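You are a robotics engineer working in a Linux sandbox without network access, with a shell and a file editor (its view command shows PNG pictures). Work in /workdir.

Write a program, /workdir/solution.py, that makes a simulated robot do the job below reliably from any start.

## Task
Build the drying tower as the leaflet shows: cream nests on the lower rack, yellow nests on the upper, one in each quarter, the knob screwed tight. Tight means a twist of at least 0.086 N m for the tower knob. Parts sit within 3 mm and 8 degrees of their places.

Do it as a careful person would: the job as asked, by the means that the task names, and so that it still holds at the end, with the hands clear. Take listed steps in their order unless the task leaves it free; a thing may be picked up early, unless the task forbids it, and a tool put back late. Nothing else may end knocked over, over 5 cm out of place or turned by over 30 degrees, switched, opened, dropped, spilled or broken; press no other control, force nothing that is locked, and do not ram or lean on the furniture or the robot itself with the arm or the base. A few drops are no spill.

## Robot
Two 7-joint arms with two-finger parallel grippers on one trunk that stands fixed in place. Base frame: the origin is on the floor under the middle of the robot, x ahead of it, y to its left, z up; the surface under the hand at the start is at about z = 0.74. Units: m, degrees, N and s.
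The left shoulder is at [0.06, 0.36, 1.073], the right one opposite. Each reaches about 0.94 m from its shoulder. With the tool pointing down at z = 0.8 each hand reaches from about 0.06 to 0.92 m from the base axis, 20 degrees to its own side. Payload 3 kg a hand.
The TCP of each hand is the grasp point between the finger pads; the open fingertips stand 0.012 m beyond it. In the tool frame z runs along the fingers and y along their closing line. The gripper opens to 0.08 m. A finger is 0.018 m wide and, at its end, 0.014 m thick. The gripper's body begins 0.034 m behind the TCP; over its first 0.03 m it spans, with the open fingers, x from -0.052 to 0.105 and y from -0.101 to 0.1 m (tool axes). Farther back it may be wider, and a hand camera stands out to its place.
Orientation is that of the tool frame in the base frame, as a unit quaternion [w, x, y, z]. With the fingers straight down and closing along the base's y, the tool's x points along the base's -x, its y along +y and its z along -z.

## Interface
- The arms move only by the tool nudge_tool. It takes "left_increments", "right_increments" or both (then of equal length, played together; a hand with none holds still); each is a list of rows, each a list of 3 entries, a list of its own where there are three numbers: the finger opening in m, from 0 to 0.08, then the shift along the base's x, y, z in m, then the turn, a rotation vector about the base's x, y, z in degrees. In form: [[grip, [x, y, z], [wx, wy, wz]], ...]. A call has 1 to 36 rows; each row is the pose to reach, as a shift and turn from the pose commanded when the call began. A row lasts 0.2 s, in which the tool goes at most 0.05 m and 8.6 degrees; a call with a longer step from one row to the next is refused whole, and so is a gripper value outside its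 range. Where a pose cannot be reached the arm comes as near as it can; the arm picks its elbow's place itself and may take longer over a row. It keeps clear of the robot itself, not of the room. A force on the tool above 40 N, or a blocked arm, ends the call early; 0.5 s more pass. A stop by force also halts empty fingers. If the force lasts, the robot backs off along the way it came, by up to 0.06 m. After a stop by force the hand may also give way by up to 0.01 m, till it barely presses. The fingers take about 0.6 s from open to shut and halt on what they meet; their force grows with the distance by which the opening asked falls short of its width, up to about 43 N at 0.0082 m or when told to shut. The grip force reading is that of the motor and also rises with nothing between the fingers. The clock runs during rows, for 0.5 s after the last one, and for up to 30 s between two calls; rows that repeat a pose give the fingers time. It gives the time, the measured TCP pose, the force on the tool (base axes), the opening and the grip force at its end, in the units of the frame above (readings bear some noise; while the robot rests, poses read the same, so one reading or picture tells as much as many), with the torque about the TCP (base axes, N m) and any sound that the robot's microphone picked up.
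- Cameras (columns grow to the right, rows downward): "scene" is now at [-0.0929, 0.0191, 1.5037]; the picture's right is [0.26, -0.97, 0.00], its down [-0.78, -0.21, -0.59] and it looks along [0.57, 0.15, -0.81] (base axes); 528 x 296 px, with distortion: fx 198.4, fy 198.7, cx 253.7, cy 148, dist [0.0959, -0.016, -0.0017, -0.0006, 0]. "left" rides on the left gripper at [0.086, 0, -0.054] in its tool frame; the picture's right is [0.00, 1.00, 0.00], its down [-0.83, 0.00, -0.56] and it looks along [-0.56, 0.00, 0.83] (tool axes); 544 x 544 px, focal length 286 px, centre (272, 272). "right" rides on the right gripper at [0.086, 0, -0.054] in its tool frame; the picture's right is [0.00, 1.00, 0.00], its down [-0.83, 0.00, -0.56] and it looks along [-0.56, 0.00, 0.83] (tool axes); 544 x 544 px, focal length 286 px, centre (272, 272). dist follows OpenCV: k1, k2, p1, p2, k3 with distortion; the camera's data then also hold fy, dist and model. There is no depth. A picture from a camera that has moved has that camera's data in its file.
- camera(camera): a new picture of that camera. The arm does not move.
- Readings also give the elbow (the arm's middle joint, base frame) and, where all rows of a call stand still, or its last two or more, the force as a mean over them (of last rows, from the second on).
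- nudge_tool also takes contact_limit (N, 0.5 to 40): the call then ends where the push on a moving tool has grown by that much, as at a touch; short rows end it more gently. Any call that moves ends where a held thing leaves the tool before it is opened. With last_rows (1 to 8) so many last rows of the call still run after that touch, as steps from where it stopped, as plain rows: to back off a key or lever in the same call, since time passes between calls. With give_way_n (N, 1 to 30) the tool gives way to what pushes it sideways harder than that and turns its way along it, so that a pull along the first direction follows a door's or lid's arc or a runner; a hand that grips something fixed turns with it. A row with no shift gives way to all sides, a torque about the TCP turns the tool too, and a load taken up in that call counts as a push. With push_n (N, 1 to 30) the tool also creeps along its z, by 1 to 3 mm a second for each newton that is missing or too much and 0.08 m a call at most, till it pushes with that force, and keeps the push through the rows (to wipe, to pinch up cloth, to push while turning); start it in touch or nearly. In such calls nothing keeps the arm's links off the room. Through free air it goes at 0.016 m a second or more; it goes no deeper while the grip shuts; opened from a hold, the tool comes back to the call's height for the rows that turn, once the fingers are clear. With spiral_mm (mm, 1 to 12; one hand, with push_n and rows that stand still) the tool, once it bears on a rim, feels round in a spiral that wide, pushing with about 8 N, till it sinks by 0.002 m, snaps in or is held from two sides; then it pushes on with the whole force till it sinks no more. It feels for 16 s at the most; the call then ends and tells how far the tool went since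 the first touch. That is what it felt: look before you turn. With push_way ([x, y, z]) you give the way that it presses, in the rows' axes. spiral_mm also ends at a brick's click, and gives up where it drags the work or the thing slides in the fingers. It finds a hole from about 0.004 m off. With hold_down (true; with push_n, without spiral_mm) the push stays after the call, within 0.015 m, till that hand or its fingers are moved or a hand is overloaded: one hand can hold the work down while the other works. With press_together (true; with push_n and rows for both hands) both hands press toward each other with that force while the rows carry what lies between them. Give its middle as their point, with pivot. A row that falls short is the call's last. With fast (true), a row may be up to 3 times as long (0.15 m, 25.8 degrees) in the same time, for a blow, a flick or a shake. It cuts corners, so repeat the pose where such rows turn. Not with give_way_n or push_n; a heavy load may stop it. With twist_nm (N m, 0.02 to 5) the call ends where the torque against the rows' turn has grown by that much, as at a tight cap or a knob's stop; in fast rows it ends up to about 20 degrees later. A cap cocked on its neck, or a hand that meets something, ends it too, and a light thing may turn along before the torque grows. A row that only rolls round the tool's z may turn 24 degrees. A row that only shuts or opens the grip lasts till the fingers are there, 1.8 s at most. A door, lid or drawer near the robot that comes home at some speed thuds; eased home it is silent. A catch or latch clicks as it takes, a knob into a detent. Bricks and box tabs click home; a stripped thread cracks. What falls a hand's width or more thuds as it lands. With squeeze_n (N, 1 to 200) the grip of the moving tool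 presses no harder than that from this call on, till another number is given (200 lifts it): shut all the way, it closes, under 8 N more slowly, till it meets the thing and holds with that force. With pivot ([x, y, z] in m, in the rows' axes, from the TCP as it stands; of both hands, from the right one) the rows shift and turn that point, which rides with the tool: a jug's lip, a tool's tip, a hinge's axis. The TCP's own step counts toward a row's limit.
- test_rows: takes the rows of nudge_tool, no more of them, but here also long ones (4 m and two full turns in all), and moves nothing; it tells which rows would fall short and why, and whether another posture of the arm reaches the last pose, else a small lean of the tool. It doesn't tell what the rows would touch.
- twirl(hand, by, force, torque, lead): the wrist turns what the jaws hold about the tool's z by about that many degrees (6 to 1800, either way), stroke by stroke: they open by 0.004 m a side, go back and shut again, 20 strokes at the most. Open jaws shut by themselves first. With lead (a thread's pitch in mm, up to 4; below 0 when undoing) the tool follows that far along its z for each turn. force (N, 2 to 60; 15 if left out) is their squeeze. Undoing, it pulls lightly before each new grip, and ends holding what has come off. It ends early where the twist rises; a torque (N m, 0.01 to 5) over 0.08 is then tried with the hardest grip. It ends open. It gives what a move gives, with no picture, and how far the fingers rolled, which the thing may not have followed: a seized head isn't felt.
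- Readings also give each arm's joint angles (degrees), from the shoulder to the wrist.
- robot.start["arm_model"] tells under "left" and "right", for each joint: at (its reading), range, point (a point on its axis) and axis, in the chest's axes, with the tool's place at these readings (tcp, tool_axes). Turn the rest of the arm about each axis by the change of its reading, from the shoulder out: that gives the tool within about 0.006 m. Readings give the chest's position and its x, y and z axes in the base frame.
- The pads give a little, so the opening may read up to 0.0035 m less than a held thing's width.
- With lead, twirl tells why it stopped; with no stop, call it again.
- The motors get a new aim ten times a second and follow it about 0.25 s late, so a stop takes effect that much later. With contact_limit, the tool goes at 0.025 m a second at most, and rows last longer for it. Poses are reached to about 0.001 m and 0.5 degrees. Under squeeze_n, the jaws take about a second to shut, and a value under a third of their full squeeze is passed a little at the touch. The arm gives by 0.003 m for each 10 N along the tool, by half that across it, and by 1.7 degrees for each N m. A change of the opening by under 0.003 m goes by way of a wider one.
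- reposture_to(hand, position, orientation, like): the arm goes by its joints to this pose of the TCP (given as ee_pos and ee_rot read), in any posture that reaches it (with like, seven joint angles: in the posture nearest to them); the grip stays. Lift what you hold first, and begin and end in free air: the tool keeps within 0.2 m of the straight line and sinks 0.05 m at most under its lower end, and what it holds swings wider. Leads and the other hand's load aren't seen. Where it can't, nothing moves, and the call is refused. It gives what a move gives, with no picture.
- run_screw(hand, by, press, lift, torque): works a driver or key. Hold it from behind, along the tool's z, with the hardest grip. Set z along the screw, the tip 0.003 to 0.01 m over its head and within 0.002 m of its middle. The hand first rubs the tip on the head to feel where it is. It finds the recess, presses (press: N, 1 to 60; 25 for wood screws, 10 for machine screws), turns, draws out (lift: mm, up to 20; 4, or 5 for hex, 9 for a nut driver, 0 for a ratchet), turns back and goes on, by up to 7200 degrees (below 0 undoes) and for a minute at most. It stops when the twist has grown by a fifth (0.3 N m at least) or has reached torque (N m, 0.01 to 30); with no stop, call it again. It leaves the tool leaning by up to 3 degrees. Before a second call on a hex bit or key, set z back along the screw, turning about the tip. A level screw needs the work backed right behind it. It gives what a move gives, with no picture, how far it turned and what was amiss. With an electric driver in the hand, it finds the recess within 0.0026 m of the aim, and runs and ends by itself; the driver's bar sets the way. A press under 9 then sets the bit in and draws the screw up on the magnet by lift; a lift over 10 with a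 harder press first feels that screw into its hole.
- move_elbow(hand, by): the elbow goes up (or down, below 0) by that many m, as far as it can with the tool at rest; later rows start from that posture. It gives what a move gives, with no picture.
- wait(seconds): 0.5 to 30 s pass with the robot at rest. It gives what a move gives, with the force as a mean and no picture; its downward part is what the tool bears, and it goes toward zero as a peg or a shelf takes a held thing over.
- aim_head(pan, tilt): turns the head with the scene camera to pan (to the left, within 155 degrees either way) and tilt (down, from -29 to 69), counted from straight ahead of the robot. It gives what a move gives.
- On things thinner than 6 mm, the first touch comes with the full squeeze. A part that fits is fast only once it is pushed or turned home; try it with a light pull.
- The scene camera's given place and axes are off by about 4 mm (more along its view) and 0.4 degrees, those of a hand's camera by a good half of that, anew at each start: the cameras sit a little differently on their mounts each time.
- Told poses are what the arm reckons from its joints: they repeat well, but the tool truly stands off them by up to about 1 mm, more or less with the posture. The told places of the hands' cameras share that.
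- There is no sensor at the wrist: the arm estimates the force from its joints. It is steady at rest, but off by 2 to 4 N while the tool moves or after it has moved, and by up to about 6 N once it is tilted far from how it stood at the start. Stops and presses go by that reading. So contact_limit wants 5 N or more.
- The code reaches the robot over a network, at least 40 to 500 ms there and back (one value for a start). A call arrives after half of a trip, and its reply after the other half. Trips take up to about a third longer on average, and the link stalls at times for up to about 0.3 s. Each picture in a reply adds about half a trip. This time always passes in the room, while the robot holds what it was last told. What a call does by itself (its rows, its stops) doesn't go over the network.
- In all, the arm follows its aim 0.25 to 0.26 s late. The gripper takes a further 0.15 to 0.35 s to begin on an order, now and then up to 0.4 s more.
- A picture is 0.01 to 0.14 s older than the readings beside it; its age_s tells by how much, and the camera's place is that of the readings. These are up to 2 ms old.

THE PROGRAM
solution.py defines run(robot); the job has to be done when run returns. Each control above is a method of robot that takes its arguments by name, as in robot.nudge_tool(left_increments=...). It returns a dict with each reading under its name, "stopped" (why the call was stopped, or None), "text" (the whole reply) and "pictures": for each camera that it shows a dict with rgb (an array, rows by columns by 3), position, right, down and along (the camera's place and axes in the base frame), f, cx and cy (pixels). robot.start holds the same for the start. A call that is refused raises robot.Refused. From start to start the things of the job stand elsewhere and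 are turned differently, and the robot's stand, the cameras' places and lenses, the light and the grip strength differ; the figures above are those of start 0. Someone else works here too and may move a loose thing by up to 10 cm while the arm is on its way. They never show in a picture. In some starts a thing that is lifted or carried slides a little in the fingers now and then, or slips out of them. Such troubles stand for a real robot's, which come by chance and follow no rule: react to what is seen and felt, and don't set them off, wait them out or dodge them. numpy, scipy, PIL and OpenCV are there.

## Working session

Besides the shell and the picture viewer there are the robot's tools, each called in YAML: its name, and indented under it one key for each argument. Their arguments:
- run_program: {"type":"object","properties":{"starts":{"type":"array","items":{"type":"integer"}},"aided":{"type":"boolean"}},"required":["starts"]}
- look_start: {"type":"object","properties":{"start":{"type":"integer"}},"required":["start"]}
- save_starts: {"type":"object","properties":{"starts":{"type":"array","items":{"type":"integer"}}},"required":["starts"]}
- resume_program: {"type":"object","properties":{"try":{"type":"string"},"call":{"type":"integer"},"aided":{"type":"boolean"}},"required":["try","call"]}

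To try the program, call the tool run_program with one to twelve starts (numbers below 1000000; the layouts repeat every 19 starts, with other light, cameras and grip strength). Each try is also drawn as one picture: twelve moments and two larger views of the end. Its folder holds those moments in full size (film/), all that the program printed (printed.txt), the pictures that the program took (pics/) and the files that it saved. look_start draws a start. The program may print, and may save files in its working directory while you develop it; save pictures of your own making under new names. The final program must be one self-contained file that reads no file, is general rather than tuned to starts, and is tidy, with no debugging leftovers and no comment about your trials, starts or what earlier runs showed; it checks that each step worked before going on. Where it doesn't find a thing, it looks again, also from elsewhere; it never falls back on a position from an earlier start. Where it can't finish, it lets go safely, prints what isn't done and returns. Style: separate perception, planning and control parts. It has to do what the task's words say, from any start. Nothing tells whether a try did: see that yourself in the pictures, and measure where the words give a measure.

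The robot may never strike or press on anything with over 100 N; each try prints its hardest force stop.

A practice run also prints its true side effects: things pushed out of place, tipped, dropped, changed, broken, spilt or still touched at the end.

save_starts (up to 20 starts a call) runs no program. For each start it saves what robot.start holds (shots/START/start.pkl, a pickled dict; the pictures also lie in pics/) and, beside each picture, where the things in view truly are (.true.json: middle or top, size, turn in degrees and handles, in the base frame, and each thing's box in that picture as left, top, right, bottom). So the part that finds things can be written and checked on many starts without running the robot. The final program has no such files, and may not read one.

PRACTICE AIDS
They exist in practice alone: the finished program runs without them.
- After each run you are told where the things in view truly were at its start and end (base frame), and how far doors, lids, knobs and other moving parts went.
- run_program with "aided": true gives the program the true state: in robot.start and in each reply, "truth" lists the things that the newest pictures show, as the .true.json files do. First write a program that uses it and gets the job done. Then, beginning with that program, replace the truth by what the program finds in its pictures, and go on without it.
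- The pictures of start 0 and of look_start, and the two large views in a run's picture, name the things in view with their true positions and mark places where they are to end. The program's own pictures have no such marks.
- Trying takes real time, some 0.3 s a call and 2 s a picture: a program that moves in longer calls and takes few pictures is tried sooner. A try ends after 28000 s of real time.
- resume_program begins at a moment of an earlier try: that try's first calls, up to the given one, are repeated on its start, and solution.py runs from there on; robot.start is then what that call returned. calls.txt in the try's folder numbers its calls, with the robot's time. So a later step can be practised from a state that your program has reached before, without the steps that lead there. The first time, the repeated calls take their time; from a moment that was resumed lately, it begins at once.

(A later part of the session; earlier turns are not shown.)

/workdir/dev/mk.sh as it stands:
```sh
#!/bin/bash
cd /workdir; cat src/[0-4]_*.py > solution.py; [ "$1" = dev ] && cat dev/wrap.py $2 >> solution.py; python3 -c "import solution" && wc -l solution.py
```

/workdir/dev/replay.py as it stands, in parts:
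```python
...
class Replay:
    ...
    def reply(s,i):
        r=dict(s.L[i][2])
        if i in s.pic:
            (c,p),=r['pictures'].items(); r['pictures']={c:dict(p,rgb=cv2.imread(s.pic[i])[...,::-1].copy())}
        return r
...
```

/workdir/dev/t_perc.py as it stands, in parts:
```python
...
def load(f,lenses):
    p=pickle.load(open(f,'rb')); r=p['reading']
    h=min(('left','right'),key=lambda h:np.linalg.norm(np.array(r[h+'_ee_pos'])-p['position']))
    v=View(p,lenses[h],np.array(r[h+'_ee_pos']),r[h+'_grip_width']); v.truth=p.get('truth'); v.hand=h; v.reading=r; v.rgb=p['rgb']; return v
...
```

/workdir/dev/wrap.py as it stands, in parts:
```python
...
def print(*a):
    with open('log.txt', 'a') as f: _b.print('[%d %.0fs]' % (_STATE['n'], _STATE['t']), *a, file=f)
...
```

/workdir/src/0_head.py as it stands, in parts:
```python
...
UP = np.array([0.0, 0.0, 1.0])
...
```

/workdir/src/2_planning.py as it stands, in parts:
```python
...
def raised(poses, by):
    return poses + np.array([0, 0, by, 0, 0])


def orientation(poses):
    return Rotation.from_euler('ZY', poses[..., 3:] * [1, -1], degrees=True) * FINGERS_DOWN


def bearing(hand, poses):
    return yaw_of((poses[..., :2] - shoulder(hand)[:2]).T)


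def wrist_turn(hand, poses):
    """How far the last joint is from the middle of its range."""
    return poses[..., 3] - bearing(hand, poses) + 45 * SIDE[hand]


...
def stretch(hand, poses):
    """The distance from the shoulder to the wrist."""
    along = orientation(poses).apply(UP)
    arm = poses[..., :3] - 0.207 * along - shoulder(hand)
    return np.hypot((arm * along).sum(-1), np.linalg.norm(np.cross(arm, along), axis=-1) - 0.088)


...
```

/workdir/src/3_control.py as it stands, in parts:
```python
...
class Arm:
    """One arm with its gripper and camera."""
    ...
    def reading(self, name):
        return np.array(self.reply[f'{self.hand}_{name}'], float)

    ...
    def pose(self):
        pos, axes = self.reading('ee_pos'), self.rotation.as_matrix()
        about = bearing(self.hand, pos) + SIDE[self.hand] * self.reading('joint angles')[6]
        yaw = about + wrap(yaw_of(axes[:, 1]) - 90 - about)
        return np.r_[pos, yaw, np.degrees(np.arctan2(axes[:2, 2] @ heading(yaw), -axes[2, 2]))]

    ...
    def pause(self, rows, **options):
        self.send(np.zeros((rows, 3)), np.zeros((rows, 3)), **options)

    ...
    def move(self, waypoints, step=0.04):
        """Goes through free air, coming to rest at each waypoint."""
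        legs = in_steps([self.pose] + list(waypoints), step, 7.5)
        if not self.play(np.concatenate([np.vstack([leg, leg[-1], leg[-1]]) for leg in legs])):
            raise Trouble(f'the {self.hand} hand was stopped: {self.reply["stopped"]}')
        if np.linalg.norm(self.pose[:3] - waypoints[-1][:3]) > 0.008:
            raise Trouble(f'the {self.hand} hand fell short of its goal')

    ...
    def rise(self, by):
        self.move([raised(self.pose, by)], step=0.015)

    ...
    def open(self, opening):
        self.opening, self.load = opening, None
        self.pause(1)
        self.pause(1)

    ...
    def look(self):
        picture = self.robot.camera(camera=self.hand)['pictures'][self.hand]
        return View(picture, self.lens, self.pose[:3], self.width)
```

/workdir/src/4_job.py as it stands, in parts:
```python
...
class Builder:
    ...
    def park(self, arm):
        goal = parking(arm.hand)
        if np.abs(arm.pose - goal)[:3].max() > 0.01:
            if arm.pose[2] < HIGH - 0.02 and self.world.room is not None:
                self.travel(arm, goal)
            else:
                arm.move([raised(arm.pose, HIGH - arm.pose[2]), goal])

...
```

View /tmp/m.png

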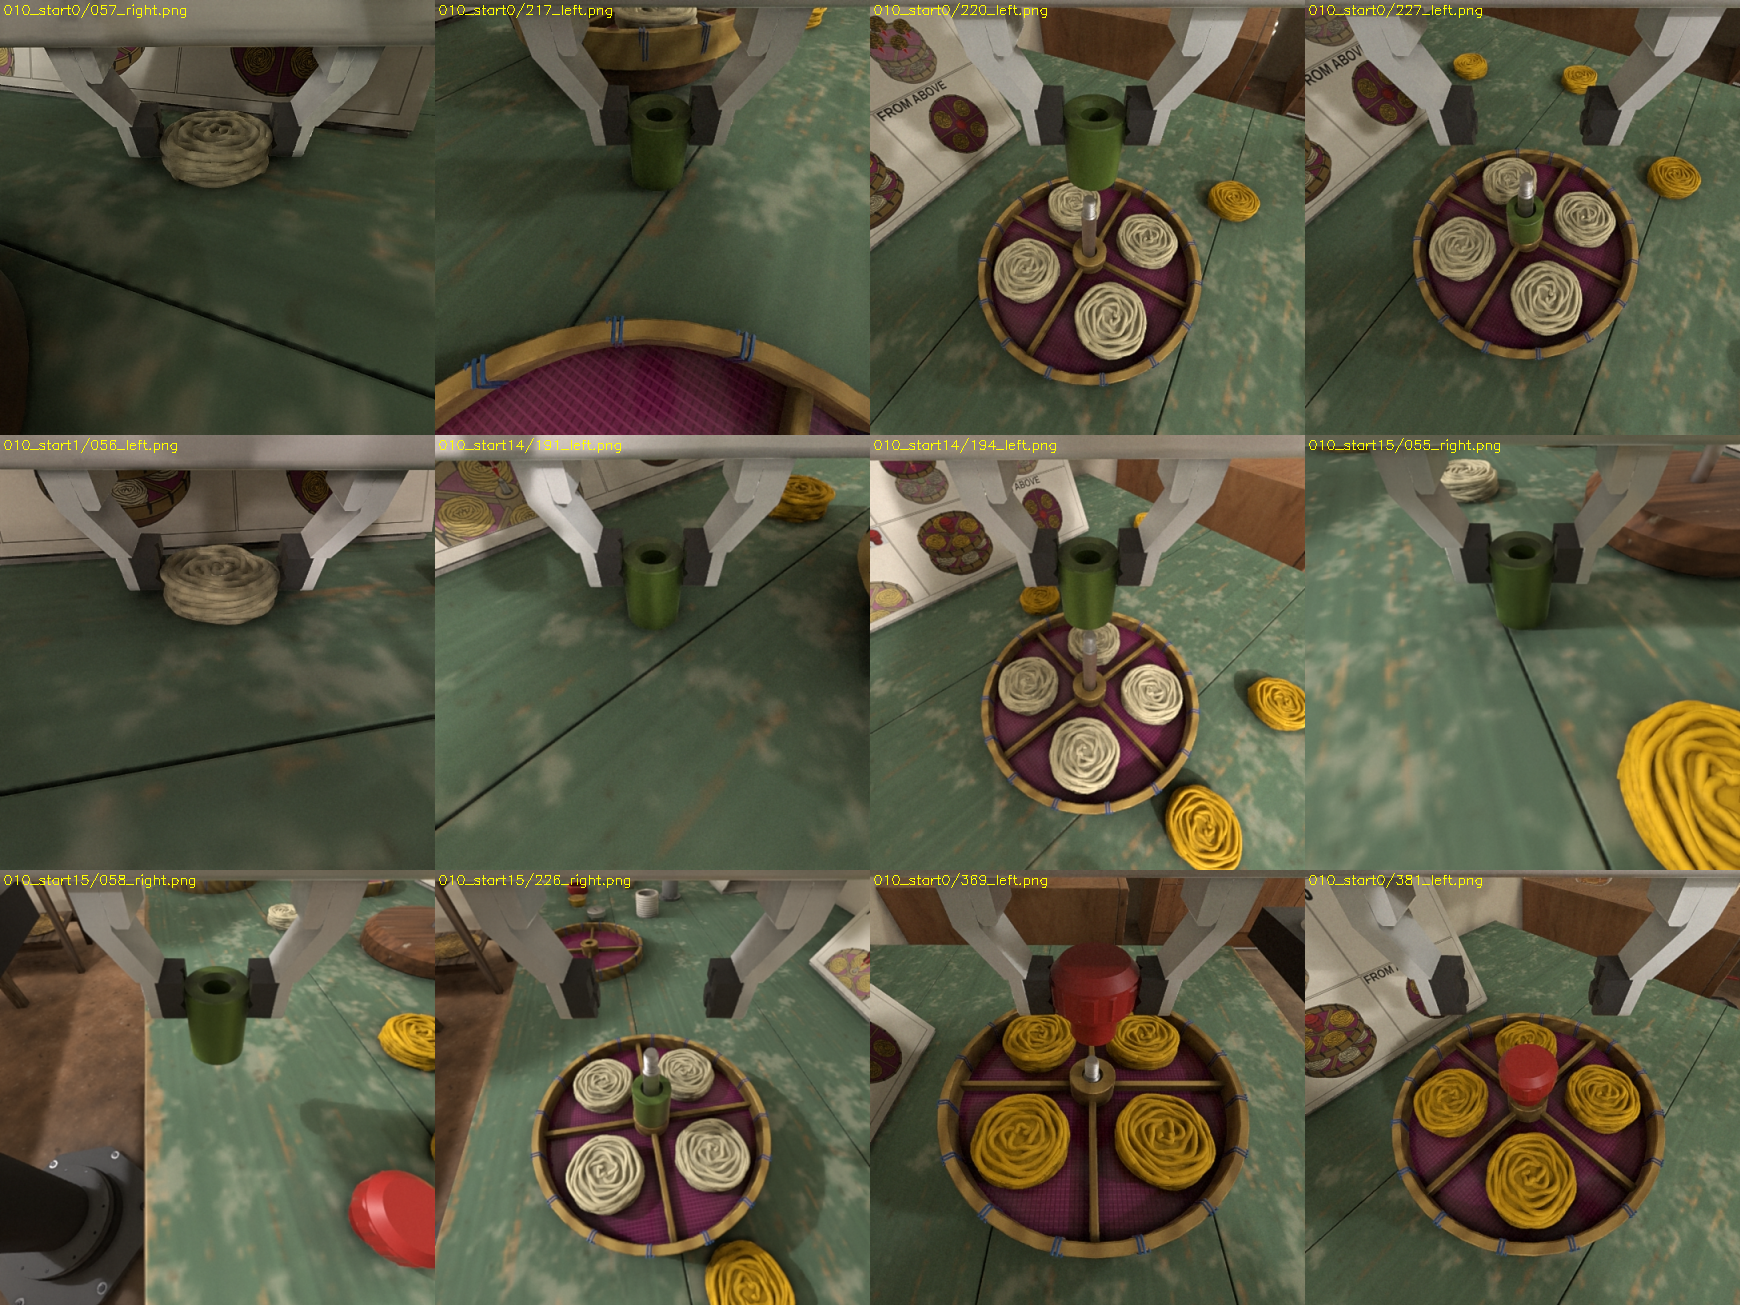

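```bash
cd /workdir && cat > dev/joints.py <<'EOF'
import sys
exec(open('/workdir/dev/replay.py').read())
R=Replay('runs/'+sys.argv[1]); h=sys.argv[2]; a,b=int(sys.argv[3]),int(sys.argv[4]); last=None
for i in range(a,min(b+1,len(R.L))):
    n,kw,r=R.L[i]
    if h+'_ee_pos' not in r: continue
    q=np.array(r[h+'_joint angles'])
    if last is not None and np.abs(q-last).max()<8: continue
    last=q; A=Arm(R,h); A.reply=r; p=A.pose
    print(i,n[:4],p[:3].round(2),'yaw %4.0f lean %3.0f'%tuple(p[3:]),'bear %4.0f wt %4.0f'%(bearing(h,p),wrist_turn(h,p)),q.round().astype(int),np.round(r[h+'_elbow'],2),'str %.2f'%stretch(h,p))
EOF
python3 dev/joints.py 010_start1 left 0 153; echo; python3 dev/joints.py 010_start8 right 0 310; python3 -c "
import pickle
L=pickle.load(open('runs/010_start1/calls.pkl','rb')); m=L[0][2]['arm_model']
for h in m:
    print(h); 
    for k,v in m[h].items(): print(k,v)
"
```

```text
0 star [0.41 0.34 1.02] yaw   -0 lean   0 bear   -4 wt   49 [ -1 -32   5 158   3  54   1] [-0.04  0.35  1.38] str 0.30
2 nudg [0.38 0.44 1.06] yaw   -0 lean   0 bear   14 wt   31 [ -8 -40  -6 157  -4  63 -11] [-0.08  0.35  1.37] str 0.31
5 nudg [0.38 0.3  1.08] yaw   -0 lean   0 bear  -11 wt   55 [  2 -42   8 155   6  67   5] [-0.09  0.35  1.36] str 0.32
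7 nudg [0.66 0.3  1.08] yaw    0 lean  -0 bear   -6 wt   51 [ -2   9   8 105  -2  66   7] [0.19 0.35 1.37] str 0.56
9 nudg [0.38 0.44 1.06] yaw   -0 lean   0 bear   14 wt   31 [-10 -40  -4 157  -2  63 -12] [-0.08  0.34  1.37] str 0.31
26 nudg [ 0.42 -0.08  0.91] yaw   34 lean  -0 bear  -51 wt  130 [  8  22  44 122 -22  44 100] [0.23 0.28 1.34] str 0.48
29 nudg [ 0.42 -0.08  0.91] yaw  -51 lean   0 bear  -51 wt   45 [ -6  30  59 121 -36  48  24] [0.26 0.31 1.32] str 0.48
31 nudg [ 0.42 -0.08  0.91] yaw -141 lean  -0 bear  -51 wt  -45 [-15  43  71 120 -51  56 -57] [0.31 0.35 1.29] str 0.48
33 nudg [ 0.42 -0.08  0.91] yaw -226 lean  -0 bear  -51 wt -130 [ -19   55   78  118  -62   65 -136] [0.34 0.37 1.24] str 0.48
35 nudg [0.59 0.07 0.91] yaw  -77 lean   9 bear  -28 wt   -4 [-32  39  62 117 -40  44 -24] [0.29 0.42 1.29] str 0.50
36 nudg [0.67 0.14 0.81] yaw  -10 lean  12 bear  -19 wt   54 [-12  42  32 110 -48  29  42] [0.33 0.37 1.26] str 0.53
44 nudg [0.65 0.19 0.81] yaw  -20 lean  12 bear  -16 wt   41 [-21  39  34 118 -50  23  30] [0.31 0.41 1.27] str 0.49
51 nudg [0.65 0.19 0.89] yaw  -20 lean  13 bear  -16 wt   41 [-30  30  45 122 -39  29  22] [0.27 0.41 1.32] str 0.48
52 nudg [0.38 0.44 1.06] yaw    0 lean  -0 bear   14 wt   31 [-48 -46  31 156  24  68 -35] [-0.03  0.2   1.34] str 0.31
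55 nudg [0.38 0.3  1.08] yaw    0 lean   0 bear  -11 wt   56 [-37 -55  40 153  33  77 -19] [-0.09  0.18  1.31] str 0.32
57 nudg [0.66 0.3  1.08] yaw    0 lean   0 bear   -6 wt   51 [-110  -27  105  104   27   70  -12] [0.19 0.23 1.35] str 0.56
59 nudg [0.38 0.44 1.06] yaw   -0 lean   0 bear   14 wt   31 [-56 -50  38 155  30  71 -41] [-0.01  0.17  1.33] str 0.31
67 nudg [0.47 0.12 0.88] yaw  -45 lean  -0 bear  -30 wt   30 [-74 -29 107 139  44  41 -46] [0.09 0.17 1.34] str 0.39
69 nudg [0.57 0.39 0.81] yaw  -40 lean   0 bear    3 wt    1 [-124  -39  125  131   56   39  -81] [0.25 0.2  1.29] str 0.43
78 nudg [0.47 0.12 0.89] yaw  -45 lean   0 bear  -30 wt   30 [-71 -28 104 139  44  42 -46] [0.08 0.18 1.34] str 0.39
81 nudg [0.47 0.12 0.82] yaw  -45 lean  -0 bear  -30 wt   30 [-85 -35 121 137  55  37 -53] [0.11 0.14 1.31] str 0.39
85 nudg [0.47 0.12 0.89] yaw  -45 lean  -0 bear  -30 wt   30 [-71 -28 104 139  43  42 -45] [0.08 0.18 1.34] str 0.39
87 nudg [0.38 0.44 1.06] yaw   -0 lean   0 bear   14 wt   31 [-55 -49  37 155  29  70 -40] [-0.01  0.17  1.33] str 0.31
109 nudg [ 0.47 -0.19  0.99] yaw -120 lean  -0 bear  -53 wt  -22 [ 29  31  30  91 -17  62 -57] [0.24 0.21 1.31] str 0.61
110 nudg [ 0.47 -0.19  0.81] yaw -120 lean   0 bear  -53 wt  -22 [ 33  47  24  93 -24  45 -53] [0.28 0.18 1.23] str 0.60
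112 nudg [ 0.47 -0.19  0.89] yaw -120 lean   0 bear  -53 wt  -22 [ 30  39  27  94 -21  52 -55] [0.26 0.2  1.27] str 0.60
113 nudg [0.4  0.32 1.06] yaw  -22 lean   0 bear   -6 wt   29 [ -4 -38  10 156   7  62 -22] [-0.07  0.34  1.37] str 0.32
114 nudg [0.38 0.44 1.06] yaw   -0 lean  -0 bear   14 wt   31 [-16 -39   2 156   2  63 -16] [-0.07  0.32  1.37] str 0.31
117 nudg [0.38 0.3  1.08] yaw   -0 lean  -0 bear  -11 wt   55 [ -7 -43  16 154  12  68   0] [-0.09  0.32  1.36] str 0.32
119 nudg [0.66 0.3  1.08] yaw    0 lean   0 bear   -6 wt   51 [-12  10  19 106  -4  65   8] [0.19 0.36 1.37] str 0.56
121 nudg [0.38 0.44 1.06] yaw    0 lean  -0 bear   14 wt   31 [-20 -40   6 157   4  63 -18] [-0.07  0.3   1.37] str 0.31
129 nudg [0.51 0.16 0.84] yaw    6 lean   0 bear  -24 wt   75 [ -8  18  29 138 -20  27  44] [0.23 0.34 1.35] str 0.40
131 nudg [0.38 0.44 1.06] yaw   -0 lean   0 bear   14 wt   31 [-22 -40   7 157   6  63 -19] [-0.07  0.3   1.37] str 0.31
152 nudg [ 0.36 -0.13  1.06] yaw -100 lean  -0 bear  -59 wt    4 [164 -42 -90 111 -44  76 -12] [0.29 0.34 1.31] str 0.52

0 star [ 0.59 -0.3   1.01] yaw    0 lean   0 bear    7 wt  -52 [  5   2   2 126   0  52   7] [ 0.15 -0.35  1.39] str 0.47
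1 nudg [ 0.38 -0.44  1.06] yaw    0 lean   0 bear  -14 wt  -31 [ -5 -40  -9 157  -6  63  -9] [-0.08 -0.36  1.37] str 0.31
12 nudg [ 0.38 -0.14  1.08] yaw    0 lean   0 bear   34 wt  -79 [ 13 -30  20 146  11  64  25] [-0.04 -0.35  1.38] str 0.37
14 nudg [ 0.66 -0.14  1.08] yaw   -0 lean   0 bear   20 wt  -65 [ 6 16 16 97 -5 68 23] [ 0.22 -0.32  1.35] str 0.59
16 nudg [ 0.63 -0.23  0.91] yaw  -72 lean  -0 bear   13 wt -130 [  6  18   7 120  -3  42  87] [ 0.24 -0.33  1.35] str 0.50
18 nudg [ 0.63 -0.23  0.91] yaw   13 lean   0 bear   13 wt  -45 [ -5  19  18 120  -9  42   6] [ 0.24 -0.35  1.34] str 0.50
20 nudg [ 0.63 -0.23  0.91] yaw  103 lean  -0 bear   13 wt   45 [-19  22  33 119 -18  44 -78] [ 0.25 -0.38  1.34] str 0.50
22 nudg [ 0.63 -0.23  0.91] yaw  188 lean   0 bear   13 wt  130 [ -32   27   47  118  -27   47 -157] [ 0.26 -0.41  1.33] str 0.50
24 nudg [ 0.5  -0.34  1.06] yaw   87 lean   0 bear    2 wt   39 [ -51  -30   50  140   25   62 -104] [ 0.04 -0.24  1.37] str 0.40
25 nudg [ 0.38 -0.44  1.06] yaw    0 lean  -0 bear  -14 wt  -31 [-64 -55  44 154  36  75 -46] [ 0.01 -0.13  1.3 ] str 0.31
37 nudg [ 0.77 -0.03  0.95] yaw   40 lean  12 bear   25 wt  -30 [-121  -60  122   70   58   65  -39] [ 0.27 -0.14  1.19] str 0.66
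38 nudg [ 0.77 -0.03  0.81] yaw   40 lean  12 bear   25 wt  -30 [-124  -72  129   68   64   55  -42] [ 0.29 -0.14  1.12] str 0.67
47 nudg [ 0.75 -0.12  0.81] yaw   70 lean  12 bear   19 wt    6 [-128  -62  133   84   64   55  -86] [ 0.29 -0.16  1.17] str 0.62
54 nudg [ 0.44 -0.39  1.06] yaw   11 lean   2 bear   -5 wt  -29 [-64 -51  52 148  41  72 -49] [ 0.02 -0.14  1.31] str 0.34
79 nudg [ 0.75 -0.12  1.06] yaw  140 lean   0 bear   19 wt   76 [-131  -44  132   68   32   81 -136] [ 0.28 -0.2   1.26] str 0.67
80 nudg [ 0.75 -0.12  0.81] yaw  140 lean  -0 bear   19 wt   76 [-133  -60  141   78   41   56 -141] [ 0.31 -0.17  1.17] str 0.64
89 nudg [0.59 0.04 0.83] yaw  135 lean   0 bear   37 wt   53 [-104  -51  134   97   46   52 -124] [ 0.19 -0.1   1.23] str 0.58
97 nudg [0.59 0.04 0.84] yaw  176 lean  -0 bear   37 wt   94 [-108  -47  139   98   39   50 -161] [ 0.2  -0.12  1.25] str 0.58
99 nudg [ 0.49 -0.14  0.81] yaw   70 lean   0 bear   27 wt   -2 [-87 -40 121 136  62  39 -84] [ 0.12 -0.12  1.29] str 0.40
102 nudg [ 0.49 -0.14  0.76] yaw   70 lean   0 bear   27 wt   -2 [-94 -46 129 132  70  36 -89] [ 0.14 -0.1   1.25] str 0.41
107 nudg [ 0.49 -0.14  0.81] yaw   70 lean   0 bear   27 wt   -2 [-87 -40 121 136  62  39 -85] [ 0.12 -0.12  1.29] str 0.39
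108 nudg [0.67 0.04 0.83] yaw   45 lean  -0 bear   33 wt  -33 [-110  -66  125   78   56   65  -37] [ 0.23 -0.09  1.16] str 0.64
117 nudg [0.67 0.04 0.84] yaw   85 lean   0 bear   33 wt    6 [-111  -63  128   79   52   63  -76] [ 0.23 -0.1   1.17] str 0.64
119 nudg [ 0.71 -0.26  0.81] yaw   50 lean  -0 bear    9 wt   -4 [-124  -61  124   97   60   57  -73] [ 0.29 -0.15  1.18] str 0.58
128 nudg [ 0.67 -0.04  0.83] yaw  -45 lean   0 bear   28 wt -118 [-104  -69  115   89   66   67   41] [ 0.21 -0.08  1.15] str 0.60
135 nudg [ 0.67 -0.04  0.84] yaw   -5 lean  -0 bear   28 wt  -78 [-106  -66  117   89   62   66    2] [ 0.21 -0.09  1.17] str 0.60
137 nudg [ 0.63 -0.36  0.81] yaw  -70 lean  -0 bear   -0 wt -115 [-116  -64  112  116   74   60   27] [ 0.26 -0.13  1.18] str 0.49
146 nudg [ 0.62 -0.22  0.83] yaw   55 lean  -0 bear   14 wt   -4 [-107  -50  119  118   59   51  -78] [ 0.21 -0.13  1.25] str 0.49
147 nudg [ 0.6  -0.06  0.83] yaw  203 lean   1 bear   29 wt  129 [-114  -40  141  110   36   44 -197] [ 0.21 -0.15  1.27] str 0.53
148 nudg [ 0.59 -0.04  0.83] yaw  225 lean   0 bear   31 wt  149 [-124  -36  155  110   23   40 -209] [ 0.23 -0.18  1.28] str 0.54
155 nudg [ 0.59 -0.04  0.84] yaw  185 lean   0 bear   31 wt  109 [-116  -38  146  109   30   43 -173] [ 0.21 -0.16  1.28] str 0.54
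157 nudg [ 0.49 -0.06  0.84] yaw   40 lean   0 bear   35 wt  -40 [-82 -40 119 128  54  44 -41] [ 0.1  -0.12  1.29] str 0.44
161 nudg [ 0.49 -0.06  0.77] yaw   40 lean  -0 bear   35 wt  -40 [-89 -47 129 125  62  40 -46] [ 0.12 -0.09  1.25] str 0.45
167 nudg [0.63 0.   0.9 ] yaw   40 lean  -0 bear   32 wt  -38 [-102  -51  122   94   48   63  -34] [ 0.18 -0.11  1.24] str 0.59
177 nudg [ 0.38 -0.44  1.06] yaw    0 lean   0 bear  -14 wt  -31 [-57 -51  39 155  31  71 -41] [-0.01 -0.16  1.32] str 0.31
206 nudg [ 0.38 -0.14  1.08] yaw    0 lean  -0 bear   35 wt  -80 [-38 -62  58 142  48  86  -7] [-0.1  -0.15  1.26] str 0.37
208 nudg [ 0.66 -0.14  1.08] yaw   -0 lean  -0 bear   20 wt  -65 [-100  -46   98   93   46   82   -7] [ 0.18 -0.14  1.28] str 0.59
210 nudg [ 0.38 -0.44  1.06] yaw    0 lean   0 bear  -14 wt  -31 [-64 -55  44 154  36  75 -46] [ 0.01 -0.13  1.3 ] str 0.31
219 nudg [ 0.67 -0.04  0.88] yaw   -6 lean   0 bear   28 wt  -78 [-104  -64  113   90   62   69    2] [ 0.2  -0.09  1.18] str 0.60
222 nudg [0.59 0.04 0.88] yaw   97 lean   0 bear   37 wt   15 [-96 -52 123  98  50  60 -88] [ 0.16 -0.09  1.23] str 0.58
225 nudg [ 0.41 -0.37  1.06] yaw   14 lean  -0 bear   -2 wt  -30 [-58 -55  49 151  39  76 -49] [-0.01 -0.14  1.3 ] str 0.33
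251 nudg [ 0.78 -0.19  0.84] yaw   60 lean   0 bear   13 wt    2 [-136  -63  132   73   48   64  -68] [ 0.32 -0.19  1.17] str 0.66
255 nudg [ 0.78 -0.19  0.76] yaw   60 lean  -0 bear   13 wt    2 [-138  -71  135   70   51   59  -69] [ 0.34 -0.19  1.12] str 0.66
261 nudg [0.67 0.04 0.88] yaw   45 lean   0 bear   33 wt  -33 [-111  -58  128   79   47   66  -34] [ 0.23 -0.11  1.2 ] str 0.64
270 nudg [0.67 0.04 0.89] yaw   85 lean   0 bear   33 wt    7 [-114  -54  133   80   42   64  -73] [ 0.23 -0.12  1.21] str 0.64
272 nudg [ 0.53 -0.24  0.81] yaw   30 lean  -0 bear   14 wt  -29 [-104  -38  124  135   58   37  -56] [ 0.18 -0.15  1.29] str 0.40
275 nudg [ 0.53 -0.24  0.76] yaw   30 lean  -0 bear   14 wt  -29 [-109  -44  132  132   67   34  -60] [ 0.2  -0.13  1.26] str 0.41
280 nudg [ 0.53 -0.24  0.81] yaw   30 lean   0 bear   14 wt  -30 [-103  -38  123  135   59   37  -56] [ 0.18 -0.15  1.29] str 0.40
281 nudg [ 0.67 -0.04  0.88] yaw  -45 lean  -0 bear   28 wt -118 [-105  -60  116   90   58   68   43] [ 0.21 -0.1   1.2 ] str 0.60
288 nudg [ 0.67 -0.04  0.89] yaw   -4 lean   0 bear   28 wt  -77 [-107  -56  120   90   52   65    5] [ 0.21 -0.11  1.22] str 0.60
290 nudg [ 0.65 -0.16  0.81] yaw   70 lean  -0 bear   19 wt    6 [-117  -49  133  108   50   46  -81] [ 0.24 -0.14  1.24] str 0.54
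299 nudg [0.59 0.04 0.88] yaw  135 lean   0 bear   37 wt   54 [-109  -41  140   99   32   52 -118] [ 0.19 -0.14  1.27] str 0.58
306 nudg [0.59 0.04 0.89] yaw  176 lean   0 bear   37 wt   94 [-112  -39  144   99   28   52 -156] [ 0.2  -0.15  1.28] str 0.58
308 nudg [ 0.91 -0.3   0.88] yaw  189 lean -35 bear    4 wt  140 [-164  -58  164   71   37   20 -209] [ 0.36 -0.29  1.17] str 0.66
310 nudg [ 0.64 -0.37  1.06] yaw   95 lean -18 bear   -1 wt   51 [-102  -44   91  112   31   66 -116] [ 0.18 -0.16  1.3 ] str 0.53
left
at [-0.8, -31.51, 4.66, 158.03, 2.99, 53.47, 1.29]
range [[-164.0, 164.0], [-99.0, 99.0], [-164.0, 164.0], [6.0, 174.0], [-164.0, 164.0], [-33.0, 179.0], [-209.0, 119.0]]
point [[0.06, 0.36, 0.0], [0.06, 0.36, 0.0], [-0.1052, 0.3577, 0.2694], [-0.035, 0.352, 0.3124], [0.3223, 0.3391, 0.1498], [0.3223, 0.3391, 0.1498], [0.4102, 0.337, 0.0428]]
axis [[0.0, 0.0, -1.0], [-0.014, 0.9999, 0.0], [0.5226, 0.0073, -0.8525], [0.0553, 0.9976, 0.0425], [-0.803, 0.0192, 0.5957], [0.0242, 0.9997, 0.0005], [0.0006, -0.0005, 1.0]]
slides [False, False, False, False, False, False, False]
tcp [0.4102, 0.3371, -0.0572]
tool_axes [[-1.0, 0.0017, 0.0006], [0.0017, 1.0, 0.0005], [-0.0006, 0.0005, -1.0]]
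right
at [16.6, 10.66, 5.41, 113.07, -1.14, 56.31, 22.62]
range [[-164.0, 164.0], [-99.0, 99.0], [-164.0, 164.0], [6.0, 174.0], [-164.0, 164.0], [-33.0, 179.0], [-209.0, 119.0]]
point [[0.06, -0.36, 0.0], [0.06, -0.36, 0.0], [0.116, -0.3433, 0.3105], [0.1911, -0.3128, 0.2954], [0.5291, -0.174, 0.1511], [0.5291, -0.174, 0.1511], [0.6103, -0.1402, 0.0441]]
axis [[0.0, 0.0, 1.0], [-0.2858, 0.9583, 0.0], [0.1772, 0.0528, 0.9828], [-0.3733, 0.9275, 0.0174], [0.7683, 0.3197, -0.5545], [-0.3836, 0.9235, 0.0009], [-0.0001, 0.001, -1.0]]
slides [False, False, False, False, False, False, False]
tcp [0.6103, -0.1401, -0.0559]
tool_axes [[-1.0, 0.0011, 0.0001], [0.0011, 1.0, 0.001], [-0.0001, 0.001, -1.0]]
```

```bash
cd /workdir && python3 - <<'EOF'
import pickle,glob,numpy as np
for f in sorted(glob.glob('runs/010_*/calls.pkl')):
    L=pickle.load(open(f,'rb')); out=[]
    for i,(n,kw,r) in enumerate(L):
        if kw.get('squeeze_n',99)<5:
            h='left' if 'left_increments' in kw else 'right'
            j=i-1
            while 'time_s' not in L[j][2]: j-=1
            out.append(f"{h[0]}{r[h+'_finger_force']}/{L[i+1][2][h+'_finger_force']}w{r[h+'_grip_width']*1000:.1f}/{L[i+1][2][h+'_grip_width']*1000:.1f}")
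    print(f,' '.join(out))
EOF
cat dev/base2.py | head -60
```

```text
runs/010_start0/calls.pkl r4.4/4.5w49.5/49.5 r5.1/5.5w50.1/50.1 r4.3/4.8w49.8/49.8 l9.4/5.8w49.5/49.8 r3.2/5.9w50.1/50.1 r5.9/5.8w49.5/49.5 r6.1/6.8w50.1/50.1 r5.5/5.2w50.1/50.1 r5.5/5.9w49.5/49.5 r4.8/5.0w49.8/49.8
runs/010_start1/calls.pkl l2.0/1.6w50.3/50.3 r2.6/2.6w50.5/50.5 r3.9/4.7w49.5/50.3
runs/010_start10/calls.pkl r5.3/5.1w50.0/50.0 r5.2/5.5w49.8/49.8 r2.3/2.4w50.4/50.4 l5.0/5.0w50.0/50.0 l6.0/5.7w49.6/49.6 r15.6/5.2w49.2/49.6 l5.3/5.5w49.8/49.8 r4.6/5.3w50.0/50.0 r4.7/4.6w49.8/50.0 r5.8/6.0w49.8/49.8 l5.5/5.6w50.0/50.0
runs/010_start14/calls.pkl r1.3/1.6w50.6/50.6 r3.2/3.2w50.4/50.4 r9.3/3.2w49.7/50.3 r2.9/3.0w50.3/50.3
runs/010_start15/calls.pkl r8.5/4.4w49.2/49.6 r3.2/3.4w50.5/50.5 r3.7/3.5w49.6/49.6 l1.5/1.6w50.5/50.5 r1.9/2.1w50.5/50.5 r12.3/4.5w49.2/50.0 r5.0/4.8w50.0/50.0 r4.7/4.0w50.3/50.3 l2.6/2.8w49.8/49.8 r6.1/5.4w49.8/49.8 l4.2/4.3w49.6/49.6
runs/010_start8/calls.pkl r3.0/3.1w50.4/50.4 r4.1/4.6w50.0/50.0 r4.8/4.3w50.2/50.2 r2.9/2.8w50.2/50.2 r4.9/4.9w50.2/50.2 r3.5/4.1w50.4/50.4 r4.2/5.0w49.7/49.7 r4.6/5.1w49.9/49.9
import numpy as np, cv2, pickle
from scipy.spatial.transform import Rotation as Rot

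DOWN = Rot.from_quat([0, 1, 0, 0])
def quat(q): return Rot.from_quat([q[1], q[2], q[3], q[0]])
def ori(yaw=0, pitch=0, roll=0):
    return Rot.from_euler('z', yaw, degrees=True) * Rot.from_euler('y', -pitch, degrees=True) * Rot.from_euler('x', roll, degrees=True) * DOWN

class Arm:
    def __init__(s, robot, hand):
        s.r, s.h = robot, hand
        s.last = robot.start
        s.p = np.array(s.last[hand + '_ee_pos']); s.R = quat(s.last[hand + '_ee_rot']); s.g = min(0.08, s.last[hand + '_grip_width'])
    def go(s, p=None, R=None, g=None, step=0.045, ang=8, hold=0, **kw):
        p = s.p if p is None else np.array(p, float); R = s.R if R is None else R; g = s.g if g is None else g
        d = p - s.p; w = (R * s.R.inv()).as_rotvec(degrees=True)
        n = max(1, int(np.ceil(max(np.linalg.norm(d) / step, np.linalg.norm(w) / ang))))
        rows = [[g, list(d * (i + 1) / n), list(w * (i + 1) / n)] for i in range(n)]
        rows += [rows[-1]] * hold
        s.last = s.r.nudge_tool(**{s.h + '_increments': rows}, **kw)
        s.g = g
        if s.last['stopped']:
            print('STOP', s.last['stopped'])
            s.p = np.array(s.last[s.h + '_ee_pos']); s.R = quat(s.last[s.h + '_ee_rot'])
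        else: s.p, s.R = p, R
        return s.last
    def look_at(s, target, dist, yaw, elev):
        R = ori(yaw, 90 - 34 - elev)
        al = R.apply([-.56, 0, .83])
        cam = np.array(target) - al * dist
        return s.go(cam - R.apply([.086, 0, -.054]), R)
def setup(robot):
    global L, R, RB
    RB = robot
    L, R = Arm(robot, 'left'), Arm(robot, 'right')
    return L, R
def pic(a, n):
    r = RB.camera(camera=a.h)
    p = r['pictures'][a.h]
    pickle.dump(p, open(n + '.pkl', 'wb'))
    cv2.imwrite(n + '.png', p['rgb'][..., ::-1])
    return r
def say(a, n):
    r = a.last; h = a.h
    print(n, r['time_s'], r[h + '_ee_pos'], 'F', r[h + '_force'], 'M', r[h + '_moment'], 'w', r[h + '_grip_width'], r[h + '_finger_force'], r['stopped'], {k: v for k, v in r.items() if not k.startswith(('left', 'right', 'chest', 'head', 'time', 'text', 'pict', 'truth', 'stopped'))})
def pick(a, xy, z, yaw, op, sq, n):
    a.go([*xy, .92], ori(yaw), op)
    a.go([*xy, z + .03]); a.go([*xy, z], step=.015, hold=1); say(a, n + ' down')
    a.go(g=0, squeeze_n=sq); say(a, n + ' shut')
    a.go([*xy, .90], step=.03, hold=1); say(a, n + ' up'); pic(a, n + '_held')
def sync(a, r):
    a.last = r; a.p = np.array(r[a.h + '_ee_pos']); a.R = quat(r[a.h + '_ee_rot']); a.g = min(.08, r[a.h + '_grip_width'])
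```

```bash
cd /workdir && cat > /tmp/exp.py <<'EOF'

def natural(hand, pose):
    along = orientation(pose).apply(UP)
    return None
def _run(robot):
    B = Builder(robot); R, L = B.arms['right'], B.arms['left']
    def say(a, n):
        t = [l for l in a.reply['text'].splitlines() if not l.startswith(('left_', 'right_', 'chest', 'head', 'time'))]
        print(n, a.pose.round(3), a.reading('joint angles').round(), a.reading('elbow'), t)
    def f(n): print('  ', n, '%.1f mm %.1f N' % (R.width * 1000, R.reading('finger_force')), R.reply['stopped'])
    def elbow(a, by):
        try: a.reply = robot.move_elbow(hand=a.hand, by=by); say(a, 'elbow')
        except robot.Refused as e: print('REFUSED', e)
    def repost(a, pose, like):
        q = np.roll(orientation(pose).as_quat(), 1)
        try: a.reply = robot.reposture_to(hand=a.hand, position=pose[:3].tolist(), orientation=q.tolist(), like=like); say(a, 'repost')
        except robot.Refused as e: print('REFUSED', e)
    P = lambda *a: np.array(a, float)
    B.park(L); B.park(R)
    R.move([P(.63, -.23, .91, -72, 0)]); say(R, 'a'); R.move([P(.63, -.23, .91, 188, 0)]); say(R, 'b'); elbow(R, 0.2)
    R.move([P(.63, -.23, .91, -72, 0)]); say(R, 'c'); elbow(R, 0.2); R.move([P(.63, -.23, .91, 188, 0)]); say(R, 'd')
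    R.move([P(.38, -.44, 1.06, 0, 0)]); say(R, 'e'); R.move([P(.66, -.14, 1.06, 0, 0)]); say(R, 'f'); elbow(R, 0.2)
    repost(R, R.pose, [20, 15, 0, 97, 0, 68, 20])
    repost(R, P(.85, -.3, 1.0, 180, -35), [4, 40, 0, 70, 0, 30, -176])
    R.move([P(.905, -.299, .81, 180, -35)]); say(R, 'far'); R.move([P(.85, -.3, .9, 180, -35)])
    R.move([P(.37, -.24, .85, -80, 0)]); say(R, 'g'); elbow(R, 0.2)
    R.move([P(.59, .1, .89, 220, 0)]); say(R, 'h'); elbow(R, 0.2)
    R.move([P(.37, -.24, .85, 200, 0)]); say(R, 'i'); elbow(R, 0.2)
    R.move([P(.59, .1, .89, -60, 0)]); say(R, 'j'); elbow(R, 0.2)
    for (x, y, yaw), mode in (((.631, -.361, 90), 'try'), ((.485, -.141, 70), 10), ((.712, -.258, 50), 40)):
        R.opening = .068; R.move([raised(R.pose, .9 - R.pose[2]), P(x, y, .9, yaw, 0), P(x, y, .7555, yaw, 0)]); R.look()
        if mode == 'try':
            for target, sq in ((0, 3), (0, 3), (0, 1.5), (0, 1.5), (.0495, 3), (.0495, 3), (.049, 3), (.049, 3), (.048, 3), (.0495, 200), (.0495, 200)):
                R.opening = target; print(target, sq); R.pause(1, squeeze_n=sq); f('first'); R.pause(1); f('then'); R.pause(3); f('later')
                if target: R.opening = 0; R.pause(1, squeeze_n=3); f('shut'); R.pause(3); f('later')
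                R.open(.062); R.move([R.pose + [0, 0, 0, 6, 0]])
        else:
            R.opening = 0; R.pause(1, squeeze_n=mode); R.pause(5); f('hard %s' % mode); R.open(.068)
        R.look(); R.rise(.05); R.look()
    R.rise(.1)
EOF
dev/mk.sh dev /tmp/exp.py
```

```text
1549 solution.py
```

run_program:
  starts: [8]
  aided: true

```text
start 8: the program ran to its end; ended at 238 s after 137 calls; force stops 0; side effects: ds cream2 broken; picture: runs/011_start8/film.png
truly, at the start (base frame, m): tower foot middle [0.63, 0.0, 0.796], turned -112.0 degrees; pink mesh rack middle [0.58, 0.251, 0.75], turned -86.0 degrees; cream steamed nest middle [0.485, -0.141, 0.748], turned -21.0 degrees; cream steamed nest middle [0.631, -0.361, 0.748], turned -119.0 degrees; cream steamed nest middle [0.712, -0.258, 0.748], turned -91.0 degrees; cream steamed nest middle [0.774, -0.028, 0.748], turned 15.0 degrees; pink mesh rack middle [0.793, 0.205, 0.75], turned 5.0 degrees; yellow steamed nest middle [0.647, -0.161, 0.748], turned 168.0 degrees; yellow steamed nest middle [0.529, -0.242, 0.748], turned 177.0 degrees; yellow steamed nest middle [0.783, -0.196, 0.748], turned 84.0 degrees; yellow steamed nest middle [0.905, -0.299, 0.748], turned 74.0 degrees; bamboo spacer middle [0.488, -0.057, 0.757], turned 37.0 degrees; tower knob middle [0.636, -0.276, 0.757], turned -138.0 degrees
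truly, at the end (base frame, m): tower foot middle [0.63, 0.0, 0.796], turned -112.0 degrees; pink mesh rack middle [0.58, 0.251, 0.75], turned -86.0 degrees; cream steamed nest middle [0.485, -0.141, 0.748], turned -21.0 degrees; cream steamed nest middle [0.632, -0.361, 0.748], turned -116.0 degrees; cream steamed nest middle [0.712, -0.258, 0.748], turned -91.0 degrees; cream steamed nest middle [0.774, -0.028, 0.748], turned 15.0 degrees; pink mesh rack middle [0.793, 0.205, 0.75], turned 5.0 degrees; yellow steamed nest middle [0.647, -0.161, 0.748], turned 168.0 degrees; yellow steamed nest middle [0.529, -0.242, 0.748], turned 177.0 degrees; yellow steamed nest middle [0.783, -0.196, 0.748], turned 84.0 degrees; yellow steamed nest middle [0.905, -0.299, 0.748], turned 74.0 degrees; bamboo spacer middle [0.488, -0.057, 0.757], turned 37.0 degrees; tower knob middle [0.636, -0.276, 0.757], turned -138.0 degrees; brass noodle die middle [0.55, 0.56, 0.747], turned -90.0 degrees; slotted ribbon die middle [0.59, 0.48, 0.747], turned -60.0 degrees; leaflet middle [1.003, 0.027, 0.873], turned -90.0 degrees
troubles 0 | [131 231s]    hard 40 43.4 mm 27.6 N None | cpu 1
```

```bash
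cd /workdir && cat runs/011_start8/log.txt | cut -c1-330
```

```text
[3 10s] a [ 6.2900e-01 -2.2900e-01  9.1000e-01 -7.1768e+01  6.7000e-02] [  3.  19.  10. 120.  -5.  42.  88.] [ 0.2371 -0.3349  1.3462] ["right joints allow a turn about the tool's z of: [30.0, -330.0]"]
[5 18s] b [ 6.31000e-01 -2.30000e-01  9.10000e-01  1.88139e+02 -1.14000e-01] [ -35.   28.   50.  118.  -29.   47. -156.] [ 0.256  -0.4191  1.3271] ["right joints allow a turn about the tool's z of: [290.0, -70.0]"]
[6 20s] elbow [ 6.31000e-01 -2.30000e-01  9.10000e-01  1.88024e+02  1.06000e-01] [ -17.   22.   31.  119.  -16.   44. -165.] [ 0.246  -0.3732  1.341 ] ['right hand out of reach, approached as far as the arm can: row 1']
[8 28s] c [ 6.3000e-01 -2.3000e-01  9.1000e-01 -7.1768e+01  5.1000e-02] [ 20.  18.  -7. 120.   3.  42.  82.] [ 0.2312 -0.3091  1.3471] ["right joints allow a turn about the tool's z of: [40.0, -330.0]"]
[9 29s] elbow [ 6.3000e-01 -2.3000e-01  9.1000e-01 -7.1768e+01  5.1000e-02] [ 20.  18.  -7. 120.   3.  42.  82.] [ 0.2312 -0.3091  1.3471] ['right hand out of reach, approached as far as the arm can: row 1']
[11 38s] d [ 6.30000e-01 -2.29000e-01  9.10000e-01  1.87682e+02  8.00000e-03] [ -16.   21.   29.  119.  -15.   43. -165.] [ 0.245  -0.3689  1.3421] ["right joints allow a turn about the tool's z of: [300.0, -70.0]"]
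[13 45s] e [ 0.379 -0.44   1.059 -0.115 -0.   ] [-38. -42.  22. 156.  16.  65. -28.] [-0.0449 -0.2409  1.358 ] ["right joints allow a turn about the tool's z of: [190.0, -250.0]"]
[14 48s] f [ 0.66  -0.139  1.06  -0.115  0.   ] [-23.  24.  51.  98. -20.  68.  33.] [ 0.247  -0.3711  1.3399] ["right joints allow a turn about the tool's z of: [90.0, -260.0]"]
[15 49s] elbow [ 0.661 -0.14   1.06  -0.115  0.   ] [-17.  21.  42.  98. -15.  67.  30.] [ 0.2399 -0.356   1.345 ] ['right hand out of reach, approached as far as the arm can: row 1']
[16 51s] repost [ 0.66  -0.139  1.06  -0.    -0.   ] [21. 16. -1. 98.  1. 65. 20.] [ 0.2171 -0.301   1.353 ] []
[17 56s] repost [  0.85   -0.3     1.    180.075 -35.057] [  -5.   35.   10.   92.  -21.   19. -161.] [ 0.308  -0.367   1.2861] []
[18 58s] far [  0.905  -0.299   0.81  180.    -35.022] [  -1.   65.    5.   68.  -22.   13. -160.] [ 0.381  -0.3561  1.132 ] ["right joints allow a turn about the tool's z of: [320.0, -60.0]"]
[21 69s] g [  0.37   -0.241   0.849 -79.773   0.235] [ 51.  -7. -34. 168. -14.  19. 110.] [ 0.113  -0.367   1.3949] ["right joints allow a turn about the tool's z of: [10.0, -360.0]"]
[22 70s] elbow [  0.37   -0.241   0.849 -79.699   0.235] [ 51.  -7. -34. 168. -14.  19. 110.] [ 0.113  -0.367   1.3949] ['right hand out of reach, approached as far as the arm can: row 1']
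[25 80s] h [ 5.91000e-01  1.00000e-01  8.90000e-01  2.20133e+02 -1.47000e-01] [  37.   39.    5.   90.   -4.   52. -177.] [ 0.2649 -0.1981  1.2689] ["right joints allow a turn about the tool's z of: [320.0, -50.0]"]
[26 81s] elbow [ 5.91000e-01  1.00000e-01  8.90000e-01  2.20133e+02 -1.47000e-01] [  37.   39.    5.   90.   -4.   52. -177.] [ 0.2649 -0.1981  1.2689] ['right hand out of reach, approached as far as the arm can: row 1']
[27 84s] i [ 3.70000e-01 -2.40000e-01  8.50000e-01  1.99697e+02 -1.33000e-01] [  24.   -7.   -3.  168.   -1.   18. -178.] [ 0.1031 -0.3449  1.396 ] ["right joints allow a turn about the tool's z of: [310.0, -30.0]"]
[28 85s] elbow [ 3.70000e-01 -2.40000e-01  8.50000e-01  1.99697e+02 -1.33000e-01] [  24.   -7.   -3.  168.   -1.   18. -178.] [ 0.1031 -0.3449  1.396 ] ['right hand out of reach, approached as far as the arm can: row 1']
[30 94s] j [  0.589   0.1     0.89  -60.101   0.172] [ 56.  40. -18.  89.  15.  53.  93.] [ 0.2289 -0.1561  1.2649] ["right joints allow a turn about the tool's z of: [40.0, -330.0]"]
[31 95s] elbow [  0.589   0.1     0.89  -60.101   0.115] [44. 38. -4. 90.  3. 52. 99.] [ 0.2511 -0.1819  1.2691] ['right hand out of reach, approached as far as the arm can: row 1']
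[34 102s] 0 3
[35 105s]    first 50.2 mm 2.9 N None
[36 106s]    then 50.2 mm 2.4 N None
[37 107s]    later 50.2 mm 2.5 N None
[40 111s] 0 3
[41 113s]    first 49.7 mm 3.2 N None
[42 114s]    then 49.7 mm 3.0 N None
[43 115s]    later 49.7 mm 3.0 N None
[46 118s] 0 1.5
[47 121s]    first 50.2 mm 3.9 N None
[48 122s]    then 50.2 mm 3.7 N None
[49 123s]    later 50.2 mm 3.9 N None
[52 126s] 0 1.5
[53 129s]    first 50.4 mm 3.9 N None
[54 130s]    then 50.4 mm 3.8 N None
[55 131s]    later 50.4 mm 3.4 N None
[58 134s] 0.0495 3
[59 136s]    first 49.7 mm 7.3 N None
[60 136s] STOPPED nudge_tool stopped in row 1 (right hand): the held thing left the tool; the commanded pose is now the measured one
[60 136s]    then 61.0 mm 1.5 N stopped in row 1 (right hand): the held thing left the tool; the commanded pose is now the measured one
[61 138s]    later 49.0 mm 2.4 N None
[62 138s]    shut 49.0 mm 1.5 N None
[63 140s]    later 49.0 mm 2.7 N None
[66 143s] 0.0495 3
[67 145s]    first 49.1 mm 0.5 N None
[68 146s]    then 49.1 mm 1.1 N None
[69 147s]    later 49.1 mm 0.5 N None
[70 149s]    shut 48.6 mm 3.6 N None
[71 150s]    later 48.6 mm 3.4 N None
[74 154s] 0.049 3
[75 156s]    first 50.2 mm 0.1 N None
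[76 158s]    then 62.8 mm 1.1 N None
[77 160s]    later 49.1 mm 0.5 N None
[78 161s]    shut 48.2 mm 4.1 N None
[79 162s]    later 48.2 mm 4.2 N None
[82 166s] 0.049 3
[83 168s]    first 49.0 mm 0.8 N None
[84 169s]    then 49.0 mm 0.9 N None
[85 170s]    later 49.0 mm 0.7 N None
[86 172s]    shut 48.8 mm 2.2 N None
[87 173s]    later 48.8 mm 2.5 N None
[90 176s] 0.048 3
[91 178s]    first 48.1 mm 7.7 N None
[92 180s]    then 47.2 mm 29.6 N None
[93 182s]    later 48.4 mm 0.0 N None
[94 183s]    shut 47.9 mm 3.9 N None
[95 184s]    later 47.9 mm 3.7 N None
[98 188s] 0.0495 200
[99 189s]    first 49.9 mm 0.0 N None
[100 190s]    then 49.9 mm 0.0 N None
[101 191s]    later 49.9 mm 0.1 N None
[102 192s] STOPPED nudge_tool stopped in row 1 (right hand): the held thing left the tool; the commanded pose is now the measured one
[102 192s]    shut 47.2 mm 8.3 N stopped in row 1 (right hand): the held thing left the tool; the commanded pose is now the measured one
[103 194s]    later 47.5 mm 4.4 N None
[106 197s] 0.0495 200
[107 198s]    first 49.7 mm 0.0 N None
[108 198s]    then 49.7 mm 0.1 N None
[109 200s]    later 49.7 mm 0.0 N None
[110 202s]    shut 48.2 mm 3.9 N None
[111 203s]    later 48.2 mm 4.7 N None
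[122 219s]    hard 10 50.0 mm 7.0 N None
[131 231s]    hard 40 43.4 mm 27.6 N None
```

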